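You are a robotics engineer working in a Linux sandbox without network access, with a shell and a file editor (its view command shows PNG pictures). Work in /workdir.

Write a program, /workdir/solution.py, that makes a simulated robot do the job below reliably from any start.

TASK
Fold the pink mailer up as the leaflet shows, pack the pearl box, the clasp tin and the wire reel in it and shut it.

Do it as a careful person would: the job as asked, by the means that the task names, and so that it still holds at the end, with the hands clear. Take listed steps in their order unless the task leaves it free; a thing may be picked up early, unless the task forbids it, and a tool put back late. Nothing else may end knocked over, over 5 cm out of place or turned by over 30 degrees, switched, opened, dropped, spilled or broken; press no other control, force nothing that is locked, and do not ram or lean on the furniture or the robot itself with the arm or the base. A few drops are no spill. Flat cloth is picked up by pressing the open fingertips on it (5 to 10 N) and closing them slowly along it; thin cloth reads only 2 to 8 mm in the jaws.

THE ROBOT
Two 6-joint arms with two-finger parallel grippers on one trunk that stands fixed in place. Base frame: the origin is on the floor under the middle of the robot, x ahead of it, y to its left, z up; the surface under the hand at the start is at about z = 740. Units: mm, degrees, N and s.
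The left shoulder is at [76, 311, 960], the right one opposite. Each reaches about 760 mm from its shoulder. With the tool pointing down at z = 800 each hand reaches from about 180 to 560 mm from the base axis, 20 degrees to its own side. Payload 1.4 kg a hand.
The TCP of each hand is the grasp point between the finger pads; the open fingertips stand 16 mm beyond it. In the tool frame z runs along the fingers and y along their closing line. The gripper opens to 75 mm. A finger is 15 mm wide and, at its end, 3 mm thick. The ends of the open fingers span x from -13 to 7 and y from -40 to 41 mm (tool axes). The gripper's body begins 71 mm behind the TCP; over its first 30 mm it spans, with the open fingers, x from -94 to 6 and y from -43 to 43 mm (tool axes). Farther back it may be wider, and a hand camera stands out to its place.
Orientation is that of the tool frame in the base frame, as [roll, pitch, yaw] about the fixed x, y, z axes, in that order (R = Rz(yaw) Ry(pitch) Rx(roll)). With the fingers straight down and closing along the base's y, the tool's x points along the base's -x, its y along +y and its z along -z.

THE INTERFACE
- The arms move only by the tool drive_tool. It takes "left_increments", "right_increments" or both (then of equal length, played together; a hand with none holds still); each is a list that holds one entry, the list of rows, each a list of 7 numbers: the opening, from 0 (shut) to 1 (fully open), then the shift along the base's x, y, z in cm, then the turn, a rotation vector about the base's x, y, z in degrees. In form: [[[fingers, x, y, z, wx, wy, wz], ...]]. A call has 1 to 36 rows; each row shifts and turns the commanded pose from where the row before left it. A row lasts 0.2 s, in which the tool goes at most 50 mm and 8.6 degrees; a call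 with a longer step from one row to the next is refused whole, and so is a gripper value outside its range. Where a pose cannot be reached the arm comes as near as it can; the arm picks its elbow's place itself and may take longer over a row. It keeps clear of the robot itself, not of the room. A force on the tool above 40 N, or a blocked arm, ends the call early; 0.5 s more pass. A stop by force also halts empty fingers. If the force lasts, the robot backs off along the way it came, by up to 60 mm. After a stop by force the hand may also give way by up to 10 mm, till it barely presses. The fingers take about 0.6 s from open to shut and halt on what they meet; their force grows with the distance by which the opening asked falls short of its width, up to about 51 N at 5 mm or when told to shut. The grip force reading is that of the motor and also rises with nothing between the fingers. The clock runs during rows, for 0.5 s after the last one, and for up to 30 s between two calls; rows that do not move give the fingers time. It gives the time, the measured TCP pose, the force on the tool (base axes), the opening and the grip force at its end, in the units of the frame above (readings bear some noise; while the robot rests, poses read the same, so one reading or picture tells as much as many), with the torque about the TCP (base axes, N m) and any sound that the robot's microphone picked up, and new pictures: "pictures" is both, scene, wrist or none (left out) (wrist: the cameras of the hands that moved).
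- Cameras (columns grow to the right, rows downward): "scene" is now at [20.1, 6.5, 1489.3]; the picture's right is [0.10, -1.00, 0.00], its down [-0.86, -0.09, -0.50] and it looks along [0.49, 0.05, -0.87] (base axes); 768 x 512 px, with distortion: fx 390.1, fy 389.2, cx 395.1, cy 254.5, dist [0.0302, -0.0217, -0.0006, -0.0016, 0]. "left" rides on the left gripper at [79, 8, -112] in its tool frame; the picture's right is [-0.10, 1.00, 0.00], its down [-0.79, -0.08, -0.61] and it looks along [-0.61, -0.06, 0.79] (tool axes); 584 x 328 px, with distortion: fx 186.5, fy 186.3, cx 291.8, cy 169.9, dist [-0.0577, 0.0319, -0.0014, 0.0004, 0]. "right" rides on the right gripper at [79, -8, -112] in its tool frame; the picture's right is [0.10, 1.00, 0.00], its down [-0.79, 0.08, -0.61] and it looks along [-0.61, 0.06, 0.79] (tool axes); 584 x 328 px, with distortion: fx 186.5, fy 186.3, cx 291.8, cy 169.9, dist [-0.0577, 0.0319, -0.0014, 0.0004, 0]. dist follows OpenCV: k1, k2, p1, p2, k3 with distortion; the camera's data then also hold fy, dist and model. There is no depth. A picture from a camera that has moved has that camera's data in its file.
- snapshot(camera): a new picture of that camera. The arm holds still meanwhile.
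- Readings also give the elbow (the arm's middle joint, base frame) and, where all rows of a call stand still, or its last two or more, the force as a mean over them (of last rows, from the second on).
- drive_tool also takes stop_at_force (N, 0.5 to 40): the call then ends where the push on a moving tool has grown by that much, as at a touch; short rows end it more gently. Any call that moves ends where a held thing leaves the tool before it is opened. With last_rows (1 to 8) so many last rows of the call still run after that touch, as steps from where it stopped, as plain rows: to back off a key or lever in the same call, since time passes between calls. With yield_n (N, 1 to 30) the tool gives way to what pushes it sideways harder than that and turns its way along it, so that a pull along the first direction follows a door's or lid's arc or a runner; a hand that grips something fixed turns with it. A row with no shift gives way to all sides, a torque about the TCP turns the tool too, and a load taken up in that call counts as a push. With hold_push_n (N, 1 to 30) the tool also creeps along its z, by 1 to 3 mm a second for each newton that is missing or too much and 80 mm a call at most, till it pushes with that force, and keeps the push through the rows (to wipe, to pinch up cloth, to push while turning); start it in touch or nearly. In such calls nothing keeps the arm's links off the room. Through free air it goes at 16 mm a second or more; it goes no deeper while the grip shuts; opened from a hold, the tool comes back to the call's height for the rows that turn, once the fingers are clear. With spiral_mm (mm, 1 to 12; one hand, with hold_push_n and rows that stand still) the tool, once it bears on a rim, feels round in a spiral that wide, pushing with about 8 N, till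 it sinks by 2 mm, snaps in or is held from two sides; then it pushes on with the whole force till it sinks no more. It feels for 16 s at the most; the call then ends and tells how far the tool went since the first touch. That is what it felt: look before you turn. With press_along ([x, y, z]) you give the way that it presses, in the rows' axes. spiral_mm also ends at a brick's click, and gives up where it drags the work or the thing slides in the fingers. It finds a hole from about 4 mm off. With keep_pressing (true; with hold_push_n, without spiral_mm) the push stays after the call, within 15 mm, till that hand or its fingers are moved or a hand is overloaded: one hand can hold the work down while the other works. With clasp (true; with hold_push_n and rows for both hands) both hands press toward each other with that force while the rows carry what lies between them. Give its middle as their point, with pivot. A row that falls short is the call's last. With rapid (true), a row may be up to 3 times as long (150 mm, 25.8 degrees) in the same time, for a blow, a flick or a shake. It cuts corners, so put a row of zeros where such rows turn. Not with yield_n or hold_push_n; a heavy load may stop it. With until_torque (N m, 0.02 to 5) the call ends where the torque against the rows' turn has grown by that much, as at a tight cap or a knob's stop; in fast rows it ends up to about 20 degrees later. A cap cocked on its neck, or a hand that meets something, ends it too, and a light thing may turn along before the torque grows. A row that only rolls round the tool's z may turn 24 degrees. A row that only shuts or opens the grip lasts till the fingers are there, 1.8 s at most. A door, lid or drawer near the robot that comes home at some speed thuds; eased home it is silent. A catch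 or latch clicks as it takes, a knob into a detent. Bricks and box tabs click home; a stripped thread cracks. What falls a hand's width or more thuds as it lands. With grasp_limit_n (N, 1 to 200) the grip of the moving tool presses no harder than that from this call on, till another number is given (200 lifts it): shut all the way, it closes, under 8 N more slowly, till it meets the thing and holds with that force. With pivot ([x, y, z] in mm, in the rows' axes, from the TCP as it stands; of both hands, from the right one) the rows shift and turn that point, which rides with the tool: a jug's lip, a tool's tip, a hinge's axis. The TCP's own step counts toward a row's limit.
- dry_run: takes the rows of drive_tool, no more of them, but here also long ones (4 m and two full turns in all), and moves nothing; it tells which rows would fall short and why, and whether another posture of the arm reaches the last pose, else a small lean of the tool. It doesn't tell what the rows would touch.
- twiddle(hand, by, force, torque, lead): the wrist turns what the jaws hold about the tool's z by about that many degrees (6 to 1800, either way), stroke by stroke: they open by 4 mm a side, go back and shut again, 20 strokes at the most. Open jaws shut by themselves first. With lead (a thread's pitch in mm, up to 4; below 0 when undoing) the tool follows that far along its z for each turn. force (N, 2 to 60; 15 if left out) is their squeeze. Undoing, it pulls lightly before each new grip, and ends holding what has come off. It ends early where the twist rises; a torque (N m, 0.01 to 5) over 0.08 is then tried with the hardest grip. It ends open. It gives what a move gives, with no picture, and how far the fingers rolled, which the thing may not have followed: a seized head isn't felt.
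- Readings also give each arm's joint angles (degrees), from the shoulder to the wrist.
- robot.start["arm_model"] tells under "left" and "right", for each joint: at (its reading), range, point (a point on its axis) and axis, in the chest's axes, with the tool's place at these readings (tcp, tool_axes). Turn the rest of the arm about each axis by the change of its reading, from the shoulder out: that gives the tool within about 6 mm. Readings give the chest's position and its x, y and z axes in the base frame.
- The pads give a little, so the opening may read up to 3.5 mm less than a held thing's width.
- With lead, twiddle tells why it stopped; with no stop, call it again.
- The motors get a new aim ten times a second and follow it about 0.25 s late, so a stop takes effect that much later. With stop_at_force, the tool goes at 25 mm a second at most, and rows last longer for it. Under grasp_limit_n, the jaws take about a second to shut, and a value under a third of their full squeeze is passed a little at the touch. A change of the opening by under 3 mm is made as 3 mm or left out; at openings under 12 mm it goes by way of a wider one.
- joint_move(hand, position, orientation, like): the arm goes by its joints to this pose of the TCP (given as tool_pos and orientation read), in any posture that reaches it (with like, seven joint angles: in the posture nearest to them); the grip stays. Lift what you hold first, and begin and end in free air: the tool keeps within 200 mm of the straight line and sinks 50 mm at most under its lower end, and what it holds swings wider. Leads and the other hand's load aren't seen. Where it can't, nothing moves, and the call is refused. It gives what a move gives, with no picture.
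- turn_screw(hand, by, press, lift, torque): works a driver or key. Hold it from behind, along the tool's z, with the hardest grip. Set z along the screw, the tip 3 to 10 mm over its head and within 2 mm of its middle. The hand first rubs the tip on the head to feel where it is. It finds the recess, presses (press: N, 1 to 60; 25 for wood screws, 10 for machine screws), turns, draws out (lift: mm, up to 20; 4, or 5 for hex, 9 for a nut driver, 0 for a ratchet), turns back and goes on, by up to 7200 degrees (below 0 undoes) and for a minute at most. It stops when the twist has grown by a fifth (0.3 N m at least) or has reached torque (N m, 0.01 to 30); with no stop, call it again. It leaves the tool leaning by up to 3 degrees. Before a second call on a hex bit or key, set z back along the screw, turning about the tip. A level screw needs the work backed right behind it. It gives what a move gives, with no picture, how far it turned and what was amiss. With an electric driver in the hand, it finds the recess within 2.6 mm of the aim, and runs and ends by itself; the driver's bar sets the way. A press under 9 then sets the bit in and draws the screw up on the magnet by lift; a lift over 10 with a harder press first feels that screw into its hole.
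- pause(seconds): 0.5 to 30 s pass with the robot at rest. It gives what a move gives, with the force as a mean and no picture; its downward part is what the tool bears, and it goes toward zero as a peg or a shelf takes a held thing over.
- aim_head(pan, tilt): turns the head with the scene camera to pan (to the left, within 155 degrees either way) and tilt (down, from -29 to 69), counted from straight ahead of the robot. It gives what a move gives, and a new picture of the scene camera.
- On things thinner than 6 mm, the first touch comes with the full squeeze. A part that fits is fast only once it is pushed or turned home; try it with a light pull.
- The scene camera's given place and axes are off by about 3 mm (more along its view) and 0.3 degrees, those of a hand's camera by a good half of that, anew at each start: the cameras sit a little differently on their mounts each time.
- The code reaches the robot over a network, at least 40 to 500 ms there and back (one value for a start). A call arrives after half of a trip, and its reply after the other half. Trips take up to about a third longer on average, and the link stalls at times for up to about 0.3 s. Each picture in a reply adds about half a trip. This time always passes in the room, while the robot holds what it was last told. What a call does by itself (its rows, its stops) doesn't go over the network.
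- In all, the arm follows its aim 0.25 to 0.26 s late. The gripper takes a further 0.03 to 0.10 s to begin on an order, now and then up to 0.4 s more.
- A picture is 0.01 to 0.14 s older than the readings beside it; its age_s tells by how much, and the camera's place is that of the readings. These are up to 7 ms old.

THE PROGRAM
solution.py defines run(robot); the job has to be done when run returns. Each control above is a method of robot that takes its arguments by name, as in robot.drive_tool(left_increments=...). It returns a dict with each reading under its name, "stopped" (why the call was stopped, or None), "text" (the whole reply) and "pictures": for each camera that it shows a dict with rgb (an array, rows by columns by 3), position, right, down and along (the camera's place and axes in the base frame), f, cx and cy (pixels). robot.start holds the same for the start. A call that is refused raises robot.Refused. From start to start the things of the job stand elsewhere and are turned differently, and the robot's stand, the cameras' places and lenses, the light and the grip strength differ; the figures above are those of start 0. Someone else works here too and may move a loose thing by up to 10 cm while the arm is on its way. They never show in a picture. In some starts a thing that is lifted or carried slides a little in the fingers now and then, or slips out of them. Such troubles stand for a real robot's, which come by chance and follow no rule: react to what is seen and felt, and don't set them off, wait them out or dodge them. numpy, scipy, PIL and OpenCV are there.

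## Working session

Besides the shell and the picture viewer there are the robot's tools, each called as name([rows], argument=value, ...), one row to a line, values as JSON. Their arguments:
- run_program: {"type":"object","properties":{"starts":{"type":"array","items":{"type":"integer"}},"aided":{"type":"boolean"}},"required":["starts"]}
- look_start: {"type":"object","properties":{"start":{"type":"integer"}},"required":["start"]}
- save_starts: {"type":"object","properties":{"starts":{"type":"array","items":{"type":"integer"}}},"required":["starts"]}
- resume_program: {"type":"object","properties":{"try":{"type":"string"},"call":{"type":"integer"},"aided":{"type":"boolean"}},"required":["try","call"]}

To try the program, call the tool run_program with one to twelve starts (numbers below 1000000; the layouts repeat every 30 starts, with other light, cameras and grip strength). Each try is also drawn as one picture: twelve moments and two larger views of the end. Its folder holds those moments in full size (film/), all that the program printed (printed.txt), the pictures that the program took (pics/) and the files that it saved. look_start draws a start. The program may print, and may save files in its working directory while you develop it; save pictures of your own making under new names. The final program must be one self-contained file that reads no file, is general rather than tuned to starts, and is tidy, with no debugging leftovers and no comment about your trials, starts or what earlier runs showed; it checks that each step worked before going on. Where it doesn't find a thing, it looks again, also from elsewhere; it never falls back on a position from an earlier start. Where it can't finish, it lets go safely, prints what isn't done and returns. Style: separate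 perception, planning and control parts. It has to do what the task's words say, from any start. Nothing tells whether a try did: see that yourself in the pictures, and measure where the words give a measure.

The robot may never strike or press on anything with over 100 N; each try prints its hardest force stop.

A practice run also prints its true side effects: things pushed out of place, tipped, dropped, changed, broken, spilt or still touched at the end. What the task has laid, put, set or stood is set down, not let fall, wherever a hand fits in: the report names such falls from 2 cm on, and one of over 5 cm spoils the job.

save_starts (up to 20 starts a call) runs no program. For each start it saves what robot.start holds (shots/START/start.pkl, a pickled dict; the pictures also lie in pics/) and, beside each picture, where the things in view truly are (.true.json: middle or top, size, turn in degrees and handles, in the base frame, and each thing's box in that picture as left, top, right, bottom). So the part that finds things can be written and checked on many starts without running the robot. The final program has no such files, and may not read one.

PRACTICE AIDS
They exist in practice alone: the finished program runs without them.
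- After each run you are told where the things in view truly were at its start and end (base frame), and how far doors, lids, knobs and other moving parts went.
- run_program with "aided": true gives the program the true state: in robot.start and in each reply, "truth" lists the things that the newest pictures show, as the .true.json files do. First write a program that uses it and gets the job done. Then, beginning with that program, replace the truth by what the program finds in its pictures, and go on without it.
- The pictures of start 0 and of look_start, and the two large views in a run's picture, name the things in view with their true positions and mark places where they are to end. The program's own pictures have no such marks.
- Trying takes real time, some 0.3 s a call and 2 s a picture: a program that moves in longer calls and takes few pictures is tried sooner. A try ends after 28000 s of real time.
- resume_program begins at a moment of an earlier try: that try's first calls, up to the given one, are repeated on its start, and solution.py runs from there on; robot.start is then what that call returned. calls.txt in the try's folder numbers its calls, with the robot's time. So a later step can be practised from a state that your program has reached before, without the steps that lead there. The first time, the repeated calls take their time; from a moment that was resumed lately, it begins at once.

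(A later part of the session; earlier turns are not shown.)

```bash
cd /workdir && wc -l src/*.py && cat src/g_job.py
```

```text
   112 src/a_geom.py
   126 src/b_arm.py
   119 src/c_mailer.py
    85 src/d2_calibration.py
    78 src/d3_eyes.py
   294 src/d_perception.py
   530 src/e_planning.py
   247 src/f_control.py
   594 src/g_job.py
  2185 total
# ======================================================================================
# The job
# ======================================================================================

class Job:
    """The steps of the job. Each is checked with the cameras and repeated if it has not worked."""

    def __init__(self, robot):
        self.robot = robot
        self.motion = Motion(robot)
        self.hands = Hands(self.motion)
        self.eyes = Eyes(robot, self.motion.hands)
        self.packers = {}

    def steps(self):
        return [("finding the mailer and the three things", self.survey),
                ("clearing the space for the blank", self.clear_space),
                ("laying the blank square", self.lay_square),
                ("lifting the flaps off the table", self.lift_flaps),
                ("folding the back wall up", self.fold_back_wall),
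                ("folding the front wall up", self.fold_front_wall),
                ("folding the four ears in", self.fold_ears),
                ("rolling and locking the left side wall", lambda: self.lock_side(LEFT)),
                ("rolling and locking the right side wall", lambda: self.lock_side(RIGHT)),
                ("packing the three things", self.pack),
                ("shutting the lid", self.shut)]

    # ---- Looking and checking -------------------------------------------------------

    @property
    def mailer(self):
        return self.eyes.mailer

    @property
    def angles(self):
        return self.eyes.mailer.angles

    def look(self, expected=None, cameras=SIDES):
        self.eyes.look(expected, cameras)
        self.hands.frame = self.mailer.frame

    def confirm(self):
        """With a hand about to touch the mailer: makes sure that it has not been moved meanwhile."""
        if self.eyes.mailer_has_moved():
            raise Setback("the mailer has been moved")

    def work(self, action, expected, done, trouble, well=lambda: True, cameras=SIDES, tries=3):
        """Repeats an action, and a look at the creases that it should change, till it is well done."""
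        for _ in range(tries):
            try:
                action()
            except Setback:
                self.hands.withdraw()
            self.look(expected, cameras)
            if done() and well():
                return
        if not done():
            raise Failure(trouble)

    def unchanged(self, *creases):
        return {name: self.angles[name] for name in creases}

    def survey(self):
        self.eyes.turn_head()
        for place in (clear_of_table, gate, clear_of_table):
            self.hands.rest(place)
            if self.eyes.survey():
                break
        else:
            raise Failure("the flat mailer is not to be seen")
        self.calibrate(FIRST_VIEWS)
        self.find(self.eyes.items)

    def calibrate(self, views):
        """Shows the blank to the hand cameras from several sides, to learn how the arms truly stand."""
        for _ in range(3):
            sightings = []
            for view in views:
                with suppress(Setback):
                    self.motion.travel({side: viewpoint(side, view) for side in SIDES}, rest=2, pictures="wrist")
                    sightings += [self.eyes.mailer_sight(side, self.motion.reply) for side in SIDES]
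            self.hands.rest(clear_of_table)
            before = self.mailer.frame
            self.look()
            if apart(before, self.mailer.frame) < 3:
                self.eyes.calibrate([self.eyes.mailer_sight(Eyes.SCENE)] + sightings)
                self.hands.frame = self.mailer.frame
                return
        raise Failure("the blank does not lie still")

    def find(self, items):
        """Looks for the items with one camera after another, and from other places, till all are seen."""
        for place, pan in ((clear_of_table, 0), (gate, 0), (clear_of_table, 25), (gate, -25)):
            self.hands.rest(place)
            if pan:
                self.eyes.turn_head(pan)
            for camera in (Eyes.SCENE,) + SIDES:
                items = items and self.eyes.spot(camera, items)
            if pan:
                self.eyes.turn_head()
            if not items:
                return
        raise Failure("not to be seen: " + ", ".join(item.name for item in items))

    # ---- Moving the items -----------------------------------------------------------

    def pick(self, side, item, planner):
        """Takes an item off the table, after one more look at it from just above."""
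        grasp = planner(self.motion[side].model, item)
        if grasp is None:
            raise Setback("the item is out of reach")
        self.motion.travel({side: Goal(grasp.pose, OPEN_GAP).shifted(z=70)})
        before = item.pose
        if self.eyes.spot(side, [item]) or np.linalg.norm(item.pose.p - before.p) > 15:
            raise Setback("the item has been moved")
        goal = Goal(grasp.pose.shifted(item.pose.p - before.p), OPEN_GAP)
        self.motion.move({side: [goal.shifted(z=22)]})
        self.motion.land(side, goal)
        self.motion.set_gap({side: 0}, limit=30)
        self.motion.move({side: [goal.opened(0).shifted(z=45)]})
        self.check_grip(side, item)

    def holds(self, side, item):
        return abs(self.motion[side].gap - item.width + 2) < 6

    def check_grip(self, side, item):
        if not self.holds(side, item):
            raise Setback("the item is not in the jaws")

    def set_down(self, side, item, spot):
        """Sets the held item on the table, pointing away from the arm's foot."""
        hand = self.motion[side]
        heading = heading_from(hand.model, spot)
        elevation = np.degrees(np.arcsin(-hand.goal.pose.R[2, 2]))
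        goal = Goal(around_item(spot, pointing(heading, elevation), TABLE_Z))
        self.motion.travel({side: goal.shifted(z=45)})
        self.check_grip(side, item)
        self.motion.move({side: [goal.shifted(z=16)]})
        self.motion.land(side, goal.shifted(z=1))
        self.motion.set_gap({side: OPEN_GAP})
        self.motion.move({side: [goal.opened(OPEN_GAP).shifted(z=70)]})
        item.pose = on_table(*spot[:2], heading)

    def break_off(self, side, item):
        """After a setback with an item: puts it back if it is still held, and looks for it."""
        with suppress(Setback):
            self.motion.move({side: [Goal(self.motion[side].tip, self.motion[side].goal.gap).shifted(z=50)]})
            if self.holds(side, item):
                self.set_down(side, item, item.pose.p)
        self.find([item])

    def park(self, item, area):
        """Sees to it that an item lies outside the area, and so that it can be taken for packing."""
        side = self.packers[item.name]
        model, others = self.motion[side].model, [other for other in self.eyes.items if other is not item]
        for _ in range(6):
            grasp = plan_packing_grasp(model, item)
            if room_from(area, item.pose.p) > 35 and grasp and grasp.cost < 25:
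                return
            spot = plan_parking(model, item, others, area, self.eyes.table)
            if spot is None:
                break
            try:
                self.pick(side, item, plan_grasp)
                self.set_down(side, item, spot)
                self.find([item])
            except Setback:
                self.break_off(side, item)
        raise Failure(f"the {item.name} cannot be moved out of the way")

    def clear_space(self):
        self.packers = packing_hands(self.eyes.items)
        for item in self.eyes.items:
            self.park(item, working_area(self.mailer, self.eyes.table))

    def is_packed(self, item):
        x, y, _ = self.mailer.frame.inverse().apply(item.pose.p)
        return abs(x) < HALF_WIDTH - 15 and abs(y) < HALF_DEPTH - 10

    def put_in(self, side, item):
        way = packing_way(side, item)
        self.hands.travel({side: way[0]})
        self.check_grip(side, item)
        self.confirm()
        self.hands.move(side, way[1:-1], speed=90)
        self.motion.land(side, way[-1].seen_from(self.mailer.frame))
        self.check_grip(side, item)
        gap = self.motion[side].gap + 9
        self.motion.set_gap({side: gap})
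        item.pose = on_table(*self.mailer.frame.apply(way[-1].pose.p)[:2], yaw_of(self.mailer.frame) + 90)
        self.hands.move(side, [goal.opened(gap) for goal in way[-3:0:-1]])
        self.hands.rest(gate)
        self.eyes.spot(Eyes.SCENE, [item])

    def pack(self):
        for item in self.eyes.items:
            side = self.packers[item.name]
            for _ in range(6):
                if self.is_packed(item):
                    break
                try:
                    if plan_packing_grasp(self.motion[side].model, item) is None:
                        self.park(item, working_area(self.mailer, self.eyes.table))
                    self.pick(side, item, plan_packing_grasp)
                    self.put_in(side, item)
                except Setback:
                    self.break_off(side, item)
                    self.hands.rest(gate)
                    self.look()
            if not self.is_packed(item):
                raise Failure(f"the {item.name} is not in the box")

    # ---- Moving the mailer ----------------------------------------------------------

    def slide(self, place, tolerance=12):
        """Drags the mailer by two flat panels till it lies at the place."""
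        models = {side: self.motion[side].model for side in SIDES}
        for _ in range(12):
            target = short_of_leaflet(self.mailer, place, self.eyes.table)
            if apart(self.mailer.frame, target) < tolerance:
                return
            tracks = plan_slide(models, self.mailer, target, self.eyes.table)
            if tracks is None:
                break
            try:
                self.drag(tracks)
            except Setback:
                self.hands.withdraw()
            self.hands.rest(clear_of_table)
            self.look()
        raise Failure("the mailer cannot be slid into place")

    def drag(self, tracks):
        starts = {side: Goal(poses[0]) for side, poses in tracks.items()}
        self.motion.travel({side: start.shifted(z=70) for side, start in starts.items()})
        self.confirm()
        self.motion.move({side: [start.shifted(z=6)] for side, start in starts.items()})
        self.motion.settle(*SIDES, tolerance=2)
        self.motion.move({side: dragging(poses) for side, poses in tracks.items()}, speed=70, keep_trim=True)
        ends = {side: Goal(Pose(self.motion[side].tip.p, start.pose.R)) for side, start in starts.items()}
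        self.motion.move({side: [end.pushing(-5 * EZ), end.shifted(z=5), end.shifted(z=70)]
                          for side, end in ends.items()}, speed=80)

    def bring_to(self, place, tolerance=16):
        """Brings the mailer back to a place, by its front wall if that stands."""
        if self.angles["front wall"] < 70:
            self.slide(place, tolerance)
        elif apart(self.mailer.frame, place) > tolerance:
            self.take_front_wall(LEFT if self.mailer.frame.p[1] > place.p[1] else RIGHT, place)
            self.hands.let_go()
            self.hands.rest(gate)
            self.look()

    def lay_square(self):
        self.slide(square_place(self.eyes.table))
        self.calibrate(CLOSE_VIEWS)

    def hold_down(self, hold):
        self.hands.travel({hold.side: hold.way[0]})
        self.confirm()
        self.hands.press_down(hold)

    def finish(self, side):
        """Takes the working hand away, and then the holding one."""
        self.hands.rest(gate, [side])
        self.hands.let_go()
        self.hands.rest(gate)

    # ---- Folding --------------------------------------------------------------------

    def lift_flaps(self):
        self.lift_flap(FRONT_PINCH, square_place(self.eyes.table), 18, 23)
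        for pinch in HEM_PINCHES:
            self.lift_flap(pinch, square_place(self.eyes.table), 30)

    def lift_flap(self, pinch, place, tolerance, enough=16):
        def action():
            self.slide(place, tolerance)
            self.pinch_up(pinch)

        self.work(action, {pinch.name: enough + 2}, lambda: self.angles[pinch.name] > 12, f"the {pinch.name} stays flat",
                  lambda: self.angles[pinch.name] > enough, cameras=[pinch.side], tries=5)

    def pinch_up(self, pinch):
        side, hand = pinch.side, self.motion[pinch.side]
        self.hands.rest(clear_of_table, [OTHER[side]])
        self.hands.travel({side: pinch.start().shifted(z=60)})
        self.confirm()
        landed = self.seat_pinch(pinch)
        width = hand.gap + 2
        with suppress(Setback):
            self.hands.move(side, [pinch.swung(landed, angle, width) for angle in pinch.SWING],
                            keep_trim=True, speed=32, rest=13)
        self.hands.move(side, pinch.release(landed, width, min(FULL_GAP, hand.gap + 12)), keep_trim=True, speed=80)

    def seat_pinch(self, pinch):
        """Shuts the jaws on the flap's edge; their gap shows if the inner one is behind the crease."""
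        side, hand = pinch.side, self.motion[pinch.side]
        length = pinch.panel.length * cos(self.angles[pinch.name])
        inward = 0.7 * (pinch.panel.length - length)
        for tries_left in (2, 1, 0):
            start = pinch.start(inward)
            self.hands.move(side, [start.shifted(z=10)])
            self.motion.settle(side)
            self.hands.bear_on(side, pinch.landed(start))
            landed = self.hands.tip(side)
            shut = pinch.swung(landed, 0, pinch.span, share=0.8)
            self.hands.move(side, [replace(shut, gap=pinch.gap), shut], keep_trim=True, rest=5, grasp_limit_n=pinch.SQUEEZE)
            behind = hand.gap + 1.5 - length
            if not (-4 < behind < 2.5 and tries_left):
                return landed
            self.hands.move(side, [Goal(landed, pinch.gap)], keep_trim=True, rest=3)
            inward += min(4, pinch.BEHIND - behind)

    def fold_back_wall(self):
        self.work(self.lift_back_wall, {"back wall": 52, "lid": 3, "right lid wing": 0},
                  lambda: self.angles["back wall"] > 38, "the back wall does not rise")
        expected = {"back wall": 86, "lid": 0, "left back ear": -9, "right back ear": -9}
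        self.work(self.tip_back_wall, {**expected, **self.unchanged("right lid wing", "front wall")},
                  lambda: self.angles["back wall"] > 76, "the back wall does not stay up",
                  lambda: self.angles["back wall"] > 83)

    def lift_back_wall(self, top=102):
        """Raises the back wall by the lid's wing, far enough for a finger to get behind it."""
        place = lifting_place(self.eyes.table)
< truncated 19 characters >les["back wall"] < 8 and self.angles["right lid wing"] < 12:
            self.lift_flap(WING_PINCH, place, 14)
        self.slide(place, 30)
        self.hands.rest(clear_of_table)
        self.hold_down(LIFT_HOLD)
        rest, sprung = max(0, self.angles["back wall"]), 0.55 * top
        start = lifting(rest, max(self.angles["right lid wing"] + 8, 33 - rest), 26)
        self.hands.approach(RIGHT, [start.shifted(45, 0, 60), start.shifted(40, 0, 3)], 1.5)
        self.hands.move(RIGHT, [start], speed=50, keep_trim=True)
        self.motion.set_gap({RIGHT: 0}, limit=200)
        self.hands.push([lifting(angle, rest=rest) for angle in np.linspace(rest, top, 10)[1:]], speed=70)
        self.motion.settle(RIGHT, tolerance=2)
        self.robot.pause(seconds=5)
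        free = lifting(sprung, 3, 24)
        self.hands.push([lifting(angle, rest=sprung) for angle in (90, 75)]
                        + [free.opened(0), free, free.backed(50)], speed=70)
        self.finish(RIGHT)

    def tip_back_wall(self, top=151):
        """Bends the back wall far forward, from where it springs back upright."""
        self.slide(TIPPING_PLACE, 16)
        self.hands.rest(gate)
        self.hold_down(BACK_HOLD)
        rest = self.angles["back wall"]
        self.hands.approach(RIGHT, way_behind_back_wall(rest))
        for first, last in ((rest, 106), (115, top)):
            self.hands.move(RIGHT, [behind_back_wall(angle, rest) for angle in np.linspace(first, last, 5)], speed=60)
            self.motion.settle(RIGHT, tolerance=2)
        self.robot.pause(seconds=8)
        self.hands.move(RIGHT, [behind_back_wall(angle, 88) for angle in (135, 120, 105, 90)]
                        + way_behind_back_wall(86)[::-1], speed=80)
        self.finish(RIGHT)

    def fold_front_wall(self):
        self.work(self.lift_front_wall, {"front wall": 42, **self.unchanged("back wall", "lid")},
                  lambda: self.angles["front wall"] > 30, "the front wall does not rise", tries=4)
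        expected = {"front wall": 86, "left front ear": -14, "right front ear": -14}
        self.work(self.tip_front_wall, {**expected, **self.unchanged("back wall", "lid")},
                  lambda: self.angles["front wall"] > 72, "the front wall does not stay up",
                  lambda: self.angles["front wall"] > 84)

    def lift_front_wall(self, top=72):
        """Raises the front wall by its edge, far enough for a fingertip to get under it."""
        self.bring_to(WORK_PLACE)
        self.hold_down(FRONT_HOLD)
        rest = self.angles["front wall"]
        start = on_front_edge(max(12, rest - 3), rest).shifted(y=-18)
        self.hands.approach(RIGHT, [start.shifted(z=70), start], 1.5)
        for angle in np.linspace(rest, top, 6):
            self.hands.push([on_front_edge(angle, rest)], speed=50, keep_trim=True)
            self.motion.settle(RIGHT, tolerance=3, tries=2, ignore=self.hands.frame.R @ vec(0, -cos(angle), sin(angle)))
        self.robot.pause(seconds=3)
        end = on_front_edge(top - 20, rest)
        self.hands.push([end, end.shifted(0, -22, -4), end.shifted(20, -25, 60)], speed=80)
        self.finish(RIGHT)

    def tip_front_wall(self, top=151):
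        """Bends the front wall far inward, from where it springs back upright."""
        self.bring_to(WORK_PLACE)
        self.hold_down(FRONT_HOLD)
        rest = self.angles["front wall"]
        arc = [under_front_wall(angle, rest) for angle in np.linspace(rest, top, 10)]
        start = arc[0].shifted(y=-26)
        self.hands.approach(RIGHT, [start.shifted(30, 5, 75), start.shifted(z=25), start])
        self.hands.push(arc, speed=60)
        self.motion.settle(RIGHT)
        self.robot.pause(seconds=6)
        end = under_front_wall(80, 90)
        self.hands.push([under_front_wall(angle, 88) for angle in (135, 120, 105, 90)]
                        + [end.shifted(y=-15), end.shifted(40, -15, 60)], speed=80)
        self.finish(RIGHT)

    def open_ears(self, side):
        return [end for end in (BACK, FRONT) if self.angles[f"{side} {end} ear"] < 72]

    def fold_ears(self):
        for side in SIDES:
            expected = {f"{side} {end} ear": 86 for end in (BACK, FRONT)}
            self.work(lambda: self.turn_ears_in(side), {**expected, **self.unchanged("back wall", "front wall", "lid")},
                      lambda: not self.open_ears(side), f"the {side} ears do not stay in")

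    def turn_ears_in(self, side, top=152):
        self.bring_to(WORK_PLACE)
        self.hold_down(SIDE_HOLDS[OTHER[side]])
        s = SIGN[side]
        for end in self.open_ears(side):
            wall = self.angles[end + " wall"]
            start = behind_ear(side, end, wall, min(self.angles[f"{side} {end} ear"] - 20, -30))
            done = behind_ear(side, end, wall, 70, 90)
            self.hands.approach(side, [start.shifted(s * 50, 0, 60), start.shifted(s * 25, 0, 8), start])
            self.hands.push([behind_ear(side, end, wall, angle) for angle in (0, 20, 45, 70, 90, 110, 130, 140, top)],
                            speed=60)
            self.motion.settle(side, ignore=EZ)
            self.robot.pause(seconds=4)
            self.hands.push([behind_ear(side, end, wall, angle, 90) for angle in (130, 110, 90)]
                            + [done, done.shifted(s * 70, -20, 50)], speed=80)
        self.finish(side)

    def lock_side(self, side):
        hem = {name: angle for name, angle in locked_side(side).items() if "ear" not in name}
        expected = {**hem, "back wall": 90, "front wall": 90, **self.unchanged("lid", side + " lid wing")}
        self.motion.clicks = 0
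        self.work(lambda: self.roll_side(side), expected,
                  lambda: self.angles[side + " outer wall"] > 80 and sum(self.angles[name] for name in hem) > 245,
                  f"the {side} side wall does not lock", lambda: self.motion.clicks >= TABS, tries=4)
        self.eyes.mailer = self.mailer.folded(locked_side(side))

    def roll_side(self, side):
        self.bring_to(WORK_PLACE)
        self.hold_down(SIDE_HOLDS[OTHER[side]])
        for end in (BACK, FRONT):
            if self.angles[end + " wall"] < 85:
                self.right_wall(side, end)
        if self.angles[side + " lid wing"] > 8:
            self.flatten_wing(side)
        way, goals = plan_roll(side, self.angles[side + " outer wall"],
                               self.angles[side + " wall top"] + self.angles[side + " inner wall"])
        self.hands.approach(side, way, 1.2)
        self.hands.move(side, goals[:1], speed=40, keep_trim=True)
        self.hands.push(goals, speed=50)
        self.snap_tabs(side)
        self.motion.set_gap({side: 30}, limit=200)
        self.hands.move(side, [rolled(side, 30).backed(70), rolled(side, 30).backed(70).shifted(SIGN[side] * 30, 0, 25)])
        self.finish(side)

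    def snap_tabs(self, side):
        """Pinches the wall flat, then drags its inner half down with a light grip till the tabs click."""
        for grip, push in ((8, 19), (13, 24), (6, 24)):
            self.motion.set_gap({side: 0}, limit=200)
            if self.motion[side].gap > 5 * CARD:
                raise Setback("the side wall does not close")
            self.motion.set_gap({side: 0}, limit=grip)
            self.hands.move(side, [rolled(side, 0).pushing(-push * EZ)], speed=40, keep_trim=True, rest=4)
            self.hands.move(side, [rolled(side, 0)], speed=80, keep_trim=True)
            if self.motion.clicks >= TABS:
                return

    def right_wall(self, side, end):
        """Nudges a wall upright, so that its ear lies where the side wall will close over it."""
        s, start, done = SIGN[side], righting(side, end, 52), righting(side, end, 80)
        way_in, way_out = {BACK: ((s * 70, -15, 25), [(s * 90, 0, 20), (s * 120, -90, 20)]),
                           FRONT: ((s * 20, -10, 60), [(s * 20, -10, 60)])}[end]
        self.hands.approach(side, [start.shifted(*way_in), start])
        self.hands.push([righting(side, end, angle) for angle in (70, 94)], speed=50)
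        self.motion.settle(side)
        self.hands.push([done] + [done.shifted(*offset) for offset in way_out])

    def flatten_wing(self, side):
        """Bends a wing back out of the way of the hand that rolls the side wall."""
        self.hands.travel({side: before_wing(side, 45).backed(50)})
        self.hands.move(side, [before_wing(side, angle) for angle in (45, 15, -18)], speed=60)
        self.motion.settle(side, tolerance=2)
        self.robot.pause(seconds=2)
        self.hands.move(side, [before_wing(side, 20), before_wing(side, 20).backed(70)])

    # ---- Shutting -------------------------------------------------------------------

    def shut(self):
        wings = [side + " lid wing" for side in SIDES]
        self.look(self.unchanged("lid", "tuck", *wings))
        self.work(self.curl_tuck, {"lid": -3, "tuck": 53}, lambda: self.angles["tuck"] > 42, "the tuck stays straight")
        self.work(self.lower_wings_in, {"lid": 32, "tuck": 64, **dict.fromkeys(wings, 87)},
                  lambda: lid_lean(self.mailer) > 26 and min(self.angles[name] for name in wings) > 76,
                  "the lid's wings do not stay inside")
        self.work(self.tuck_in, {"lid": 63, "tuck": 105},
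                  lambda: lid_lean(self.mailer) > 52 and self.angles["tuck"] > 85, "the tuck does not go in")
        self.work(self.press_lid, {"lid": 90, "tuck": 88}, lambda: lid_lean(self.mailer) > 85, "the lid does not stay shut")
        self.hands.rest(clear_of_table)

    def take_front_wall(self, side, place):
        """Takes the box by its front wall, slides it to the place and holds it there."""
        open_grip = front_wall_grip(side, 36)
        self.hands.travel({side: open_grip.backed(70)})
        self.confirm()
        self.hands.move(side, [open_grip])
        self.motion.settle(side)
        self.motion.set_gap({side: 0}, limit=200)
        hold = Hold(side, front_wall_grip(side).pushing(-9 * EZ), [open_grip.backed(70), open_grip])
        self.hands.hold, self.hands.frame = hold, place
        self.hands.move(side, [front_wall_grip(side)], speed=60)
        self.motion.settle(side)
        self.hands.move(side, [hold.goal], keep_trim=True)
        shift = place @ self.mailer.frame.inverse()
        for item in filter(self.is_packed, self.eyes.items):
            item.pose = shift @ item.pose
        self.eyes.mailer = self.mailer.placed(place)
        self.look()

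    def curl_tuck(self, top=116, lean=-25):
        """Gives the tuck a set, with the lid leaning back so that it keeps none itself."""
        self.take_front_wall(LEFT, SHUTTING_PLACE)
        start = curling(lid_lean(self.mailer), self.angles["tuck"], 36)
        self.hands.approach(RIGHT, [start.backed(80), start], 1.2)
        self.motion.set_gap({RIGHT: 0}, limit=200)
        self.hands.push([curling(lean * share, top * share, loaded=True) for share in np.linspace(0, 1, 8)[1:]], speed=70)
        self.motion.settle(RIGHT, tolerance=2)
        self.robot.pause(seconds=3)
        way_back = [curling(*stage) for stage in ((0.8 * lean, 0.8 * top), (-10, 72), (5, 62), (14, 56), (4, 47), (3, 50))]
        self.hands.push(way_back + [way_back[-1].opened(30), way_back[-1].opened(30).backed(85)], speed=70)
        self.finish(RIGHT)

    def lower_wings_in(self, low=36):
        """Both hands fold the wings in and lower the lid by them; then a fingertip takes it on down."""
        def both(wing, lean, **options):
            return {side: wing_grip(side, wing, lean, **options) for side in SIDES}

        def follow(stages, speed):
            self.hands.move_both({side: [stage[side] for stage in stages] for side in SIDES}, speed=speed)
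            self.motion.settle(*SIDES, tolerance=1.5)

        lean = lid_lean(self.mailer)
        starts = {side: wing_grip(side, self.angles[side + " lid wing"], lean, 36) for side in SIDES}
        self.hands.travel({side: start.backed(70) for side, start in starts.items()})
        self.confirm()
        follow([starts], 120)
        self.motion.set_gap(dict.fromkeys(SIDES, 0), limit=200)
        first = min(self.angles[side + " lid wing"] for side in SIDES)
        follow([both(wing, lean, down=1) for wing in np.linspace(first, 92, 7)[1:]], 70)
        follow([both(91, angle, down=1.5) for angle in np.linspace(lean, low, 4)[1:]], 50)
        self.hands.move(LEFT, [wing_grip(LEFT, 91, low, down=2.5)], keep_trim=True)
        self.leave_wing(RIGHT, low)
        self.look({"lid": 30, **self.unchanged("tuck"), "left lid wing": 90, "right lid wing": 87}, [RIGHT])
        ridge = on_ridge(lid_lean(self.mailer), self.angles["tuck"])
        self.hands.approach(RIGHT, [ridge.shifted(70, -10, 30), ridge.shifted(z=22), ridge.shifted(z=7)], 1.2)
        self.hands.move(RIGHT, [ridge.pushing(-3 * EZ)], speed=30, keep_trim=True)
        self.leave_wing(LEFT, low)
        self.hands.move(RIGHT, [on_ridge(angle, 56, 3) for angle in (40, 46, 52)], speed=30, keep_trim=True, rest=15)
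        self.hands.move(RIGHT, [on_ridge(52, 56), on_ridge(46, 56).shifted(z=4), on_ridge(36, 56).shifted(z=25)], speed=25)
        self.hands.rest(gate)

    def leave_wing(self, side, lean):
        slack = wing_grip(side, 90, lean)
        self.hands.move(side, [slack, slack.opened(12)], rest=2, keep_trim=True)
        out = slack.opened(12).backed(28)
        self.hands.move(side, [out, out.shifted(SIGN[side] * 45, 0, 25)], speed=60)
        self.hands.rest(gate, [side])

    def tuck_in(self):
        lean, tuck = lid_lean(self.mailer), self.angles["tuck"]
        start = astride_ridge(lean, tuck, wide=True)
        self.hands.approach(RIGHT, [start.shifted(70, -10, 40), start.shifted(z=35), start.shifted(z=8)], 1.2)
        stages = tucking(lean, tuck)
        for stage in stages:
            self.hands.move(RIGHT, [stage], speed=30, keep_trim=True, grasp_limit_n=200)
        free = stages[-1].opened(stages[-1].gap + 14)
        self.hands.move(RIGHT, [free, free.shifted(z=55)], speed=60)
        self.hands.rest(gate)

    def press_lid(self):
        start = on_lid(lid_lean(self.mailer))
        self.hands.approach(RIGHT, [start.shifted(60, -10, 45), start.shifted(z=35), start.shifted(z=8)])
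        self.hands.move(RIGHT, [on_lid(*stage) for stage in ((max(lid_lean(self.mailer), 72), 2), (82, 3), (92, 6), (92, 12))],
                        speed=30, keep_trim=True, rest=20)
        self.hands.move(RIGHT, [on_lid(92), on_lid(90).shifted(z=50)], speed=30)
        self.hands.rest(gate)


def run(robot):
    job = Job(robot)
    steps = job.steps()
    for index, (_, step) in enumerate(steps):
        try:
            step()
        except (Failure, Setback, robot.Refused) as trouble:
            with suppress(robot.Refused):
                job.hands.withdraw()
            print(f"Stopped: {trouble}. Not done: " + "; ".join(name for name, _ in steps[index:]) + ".")
            return
    print("The mailer is folded, packed and shut.")
```

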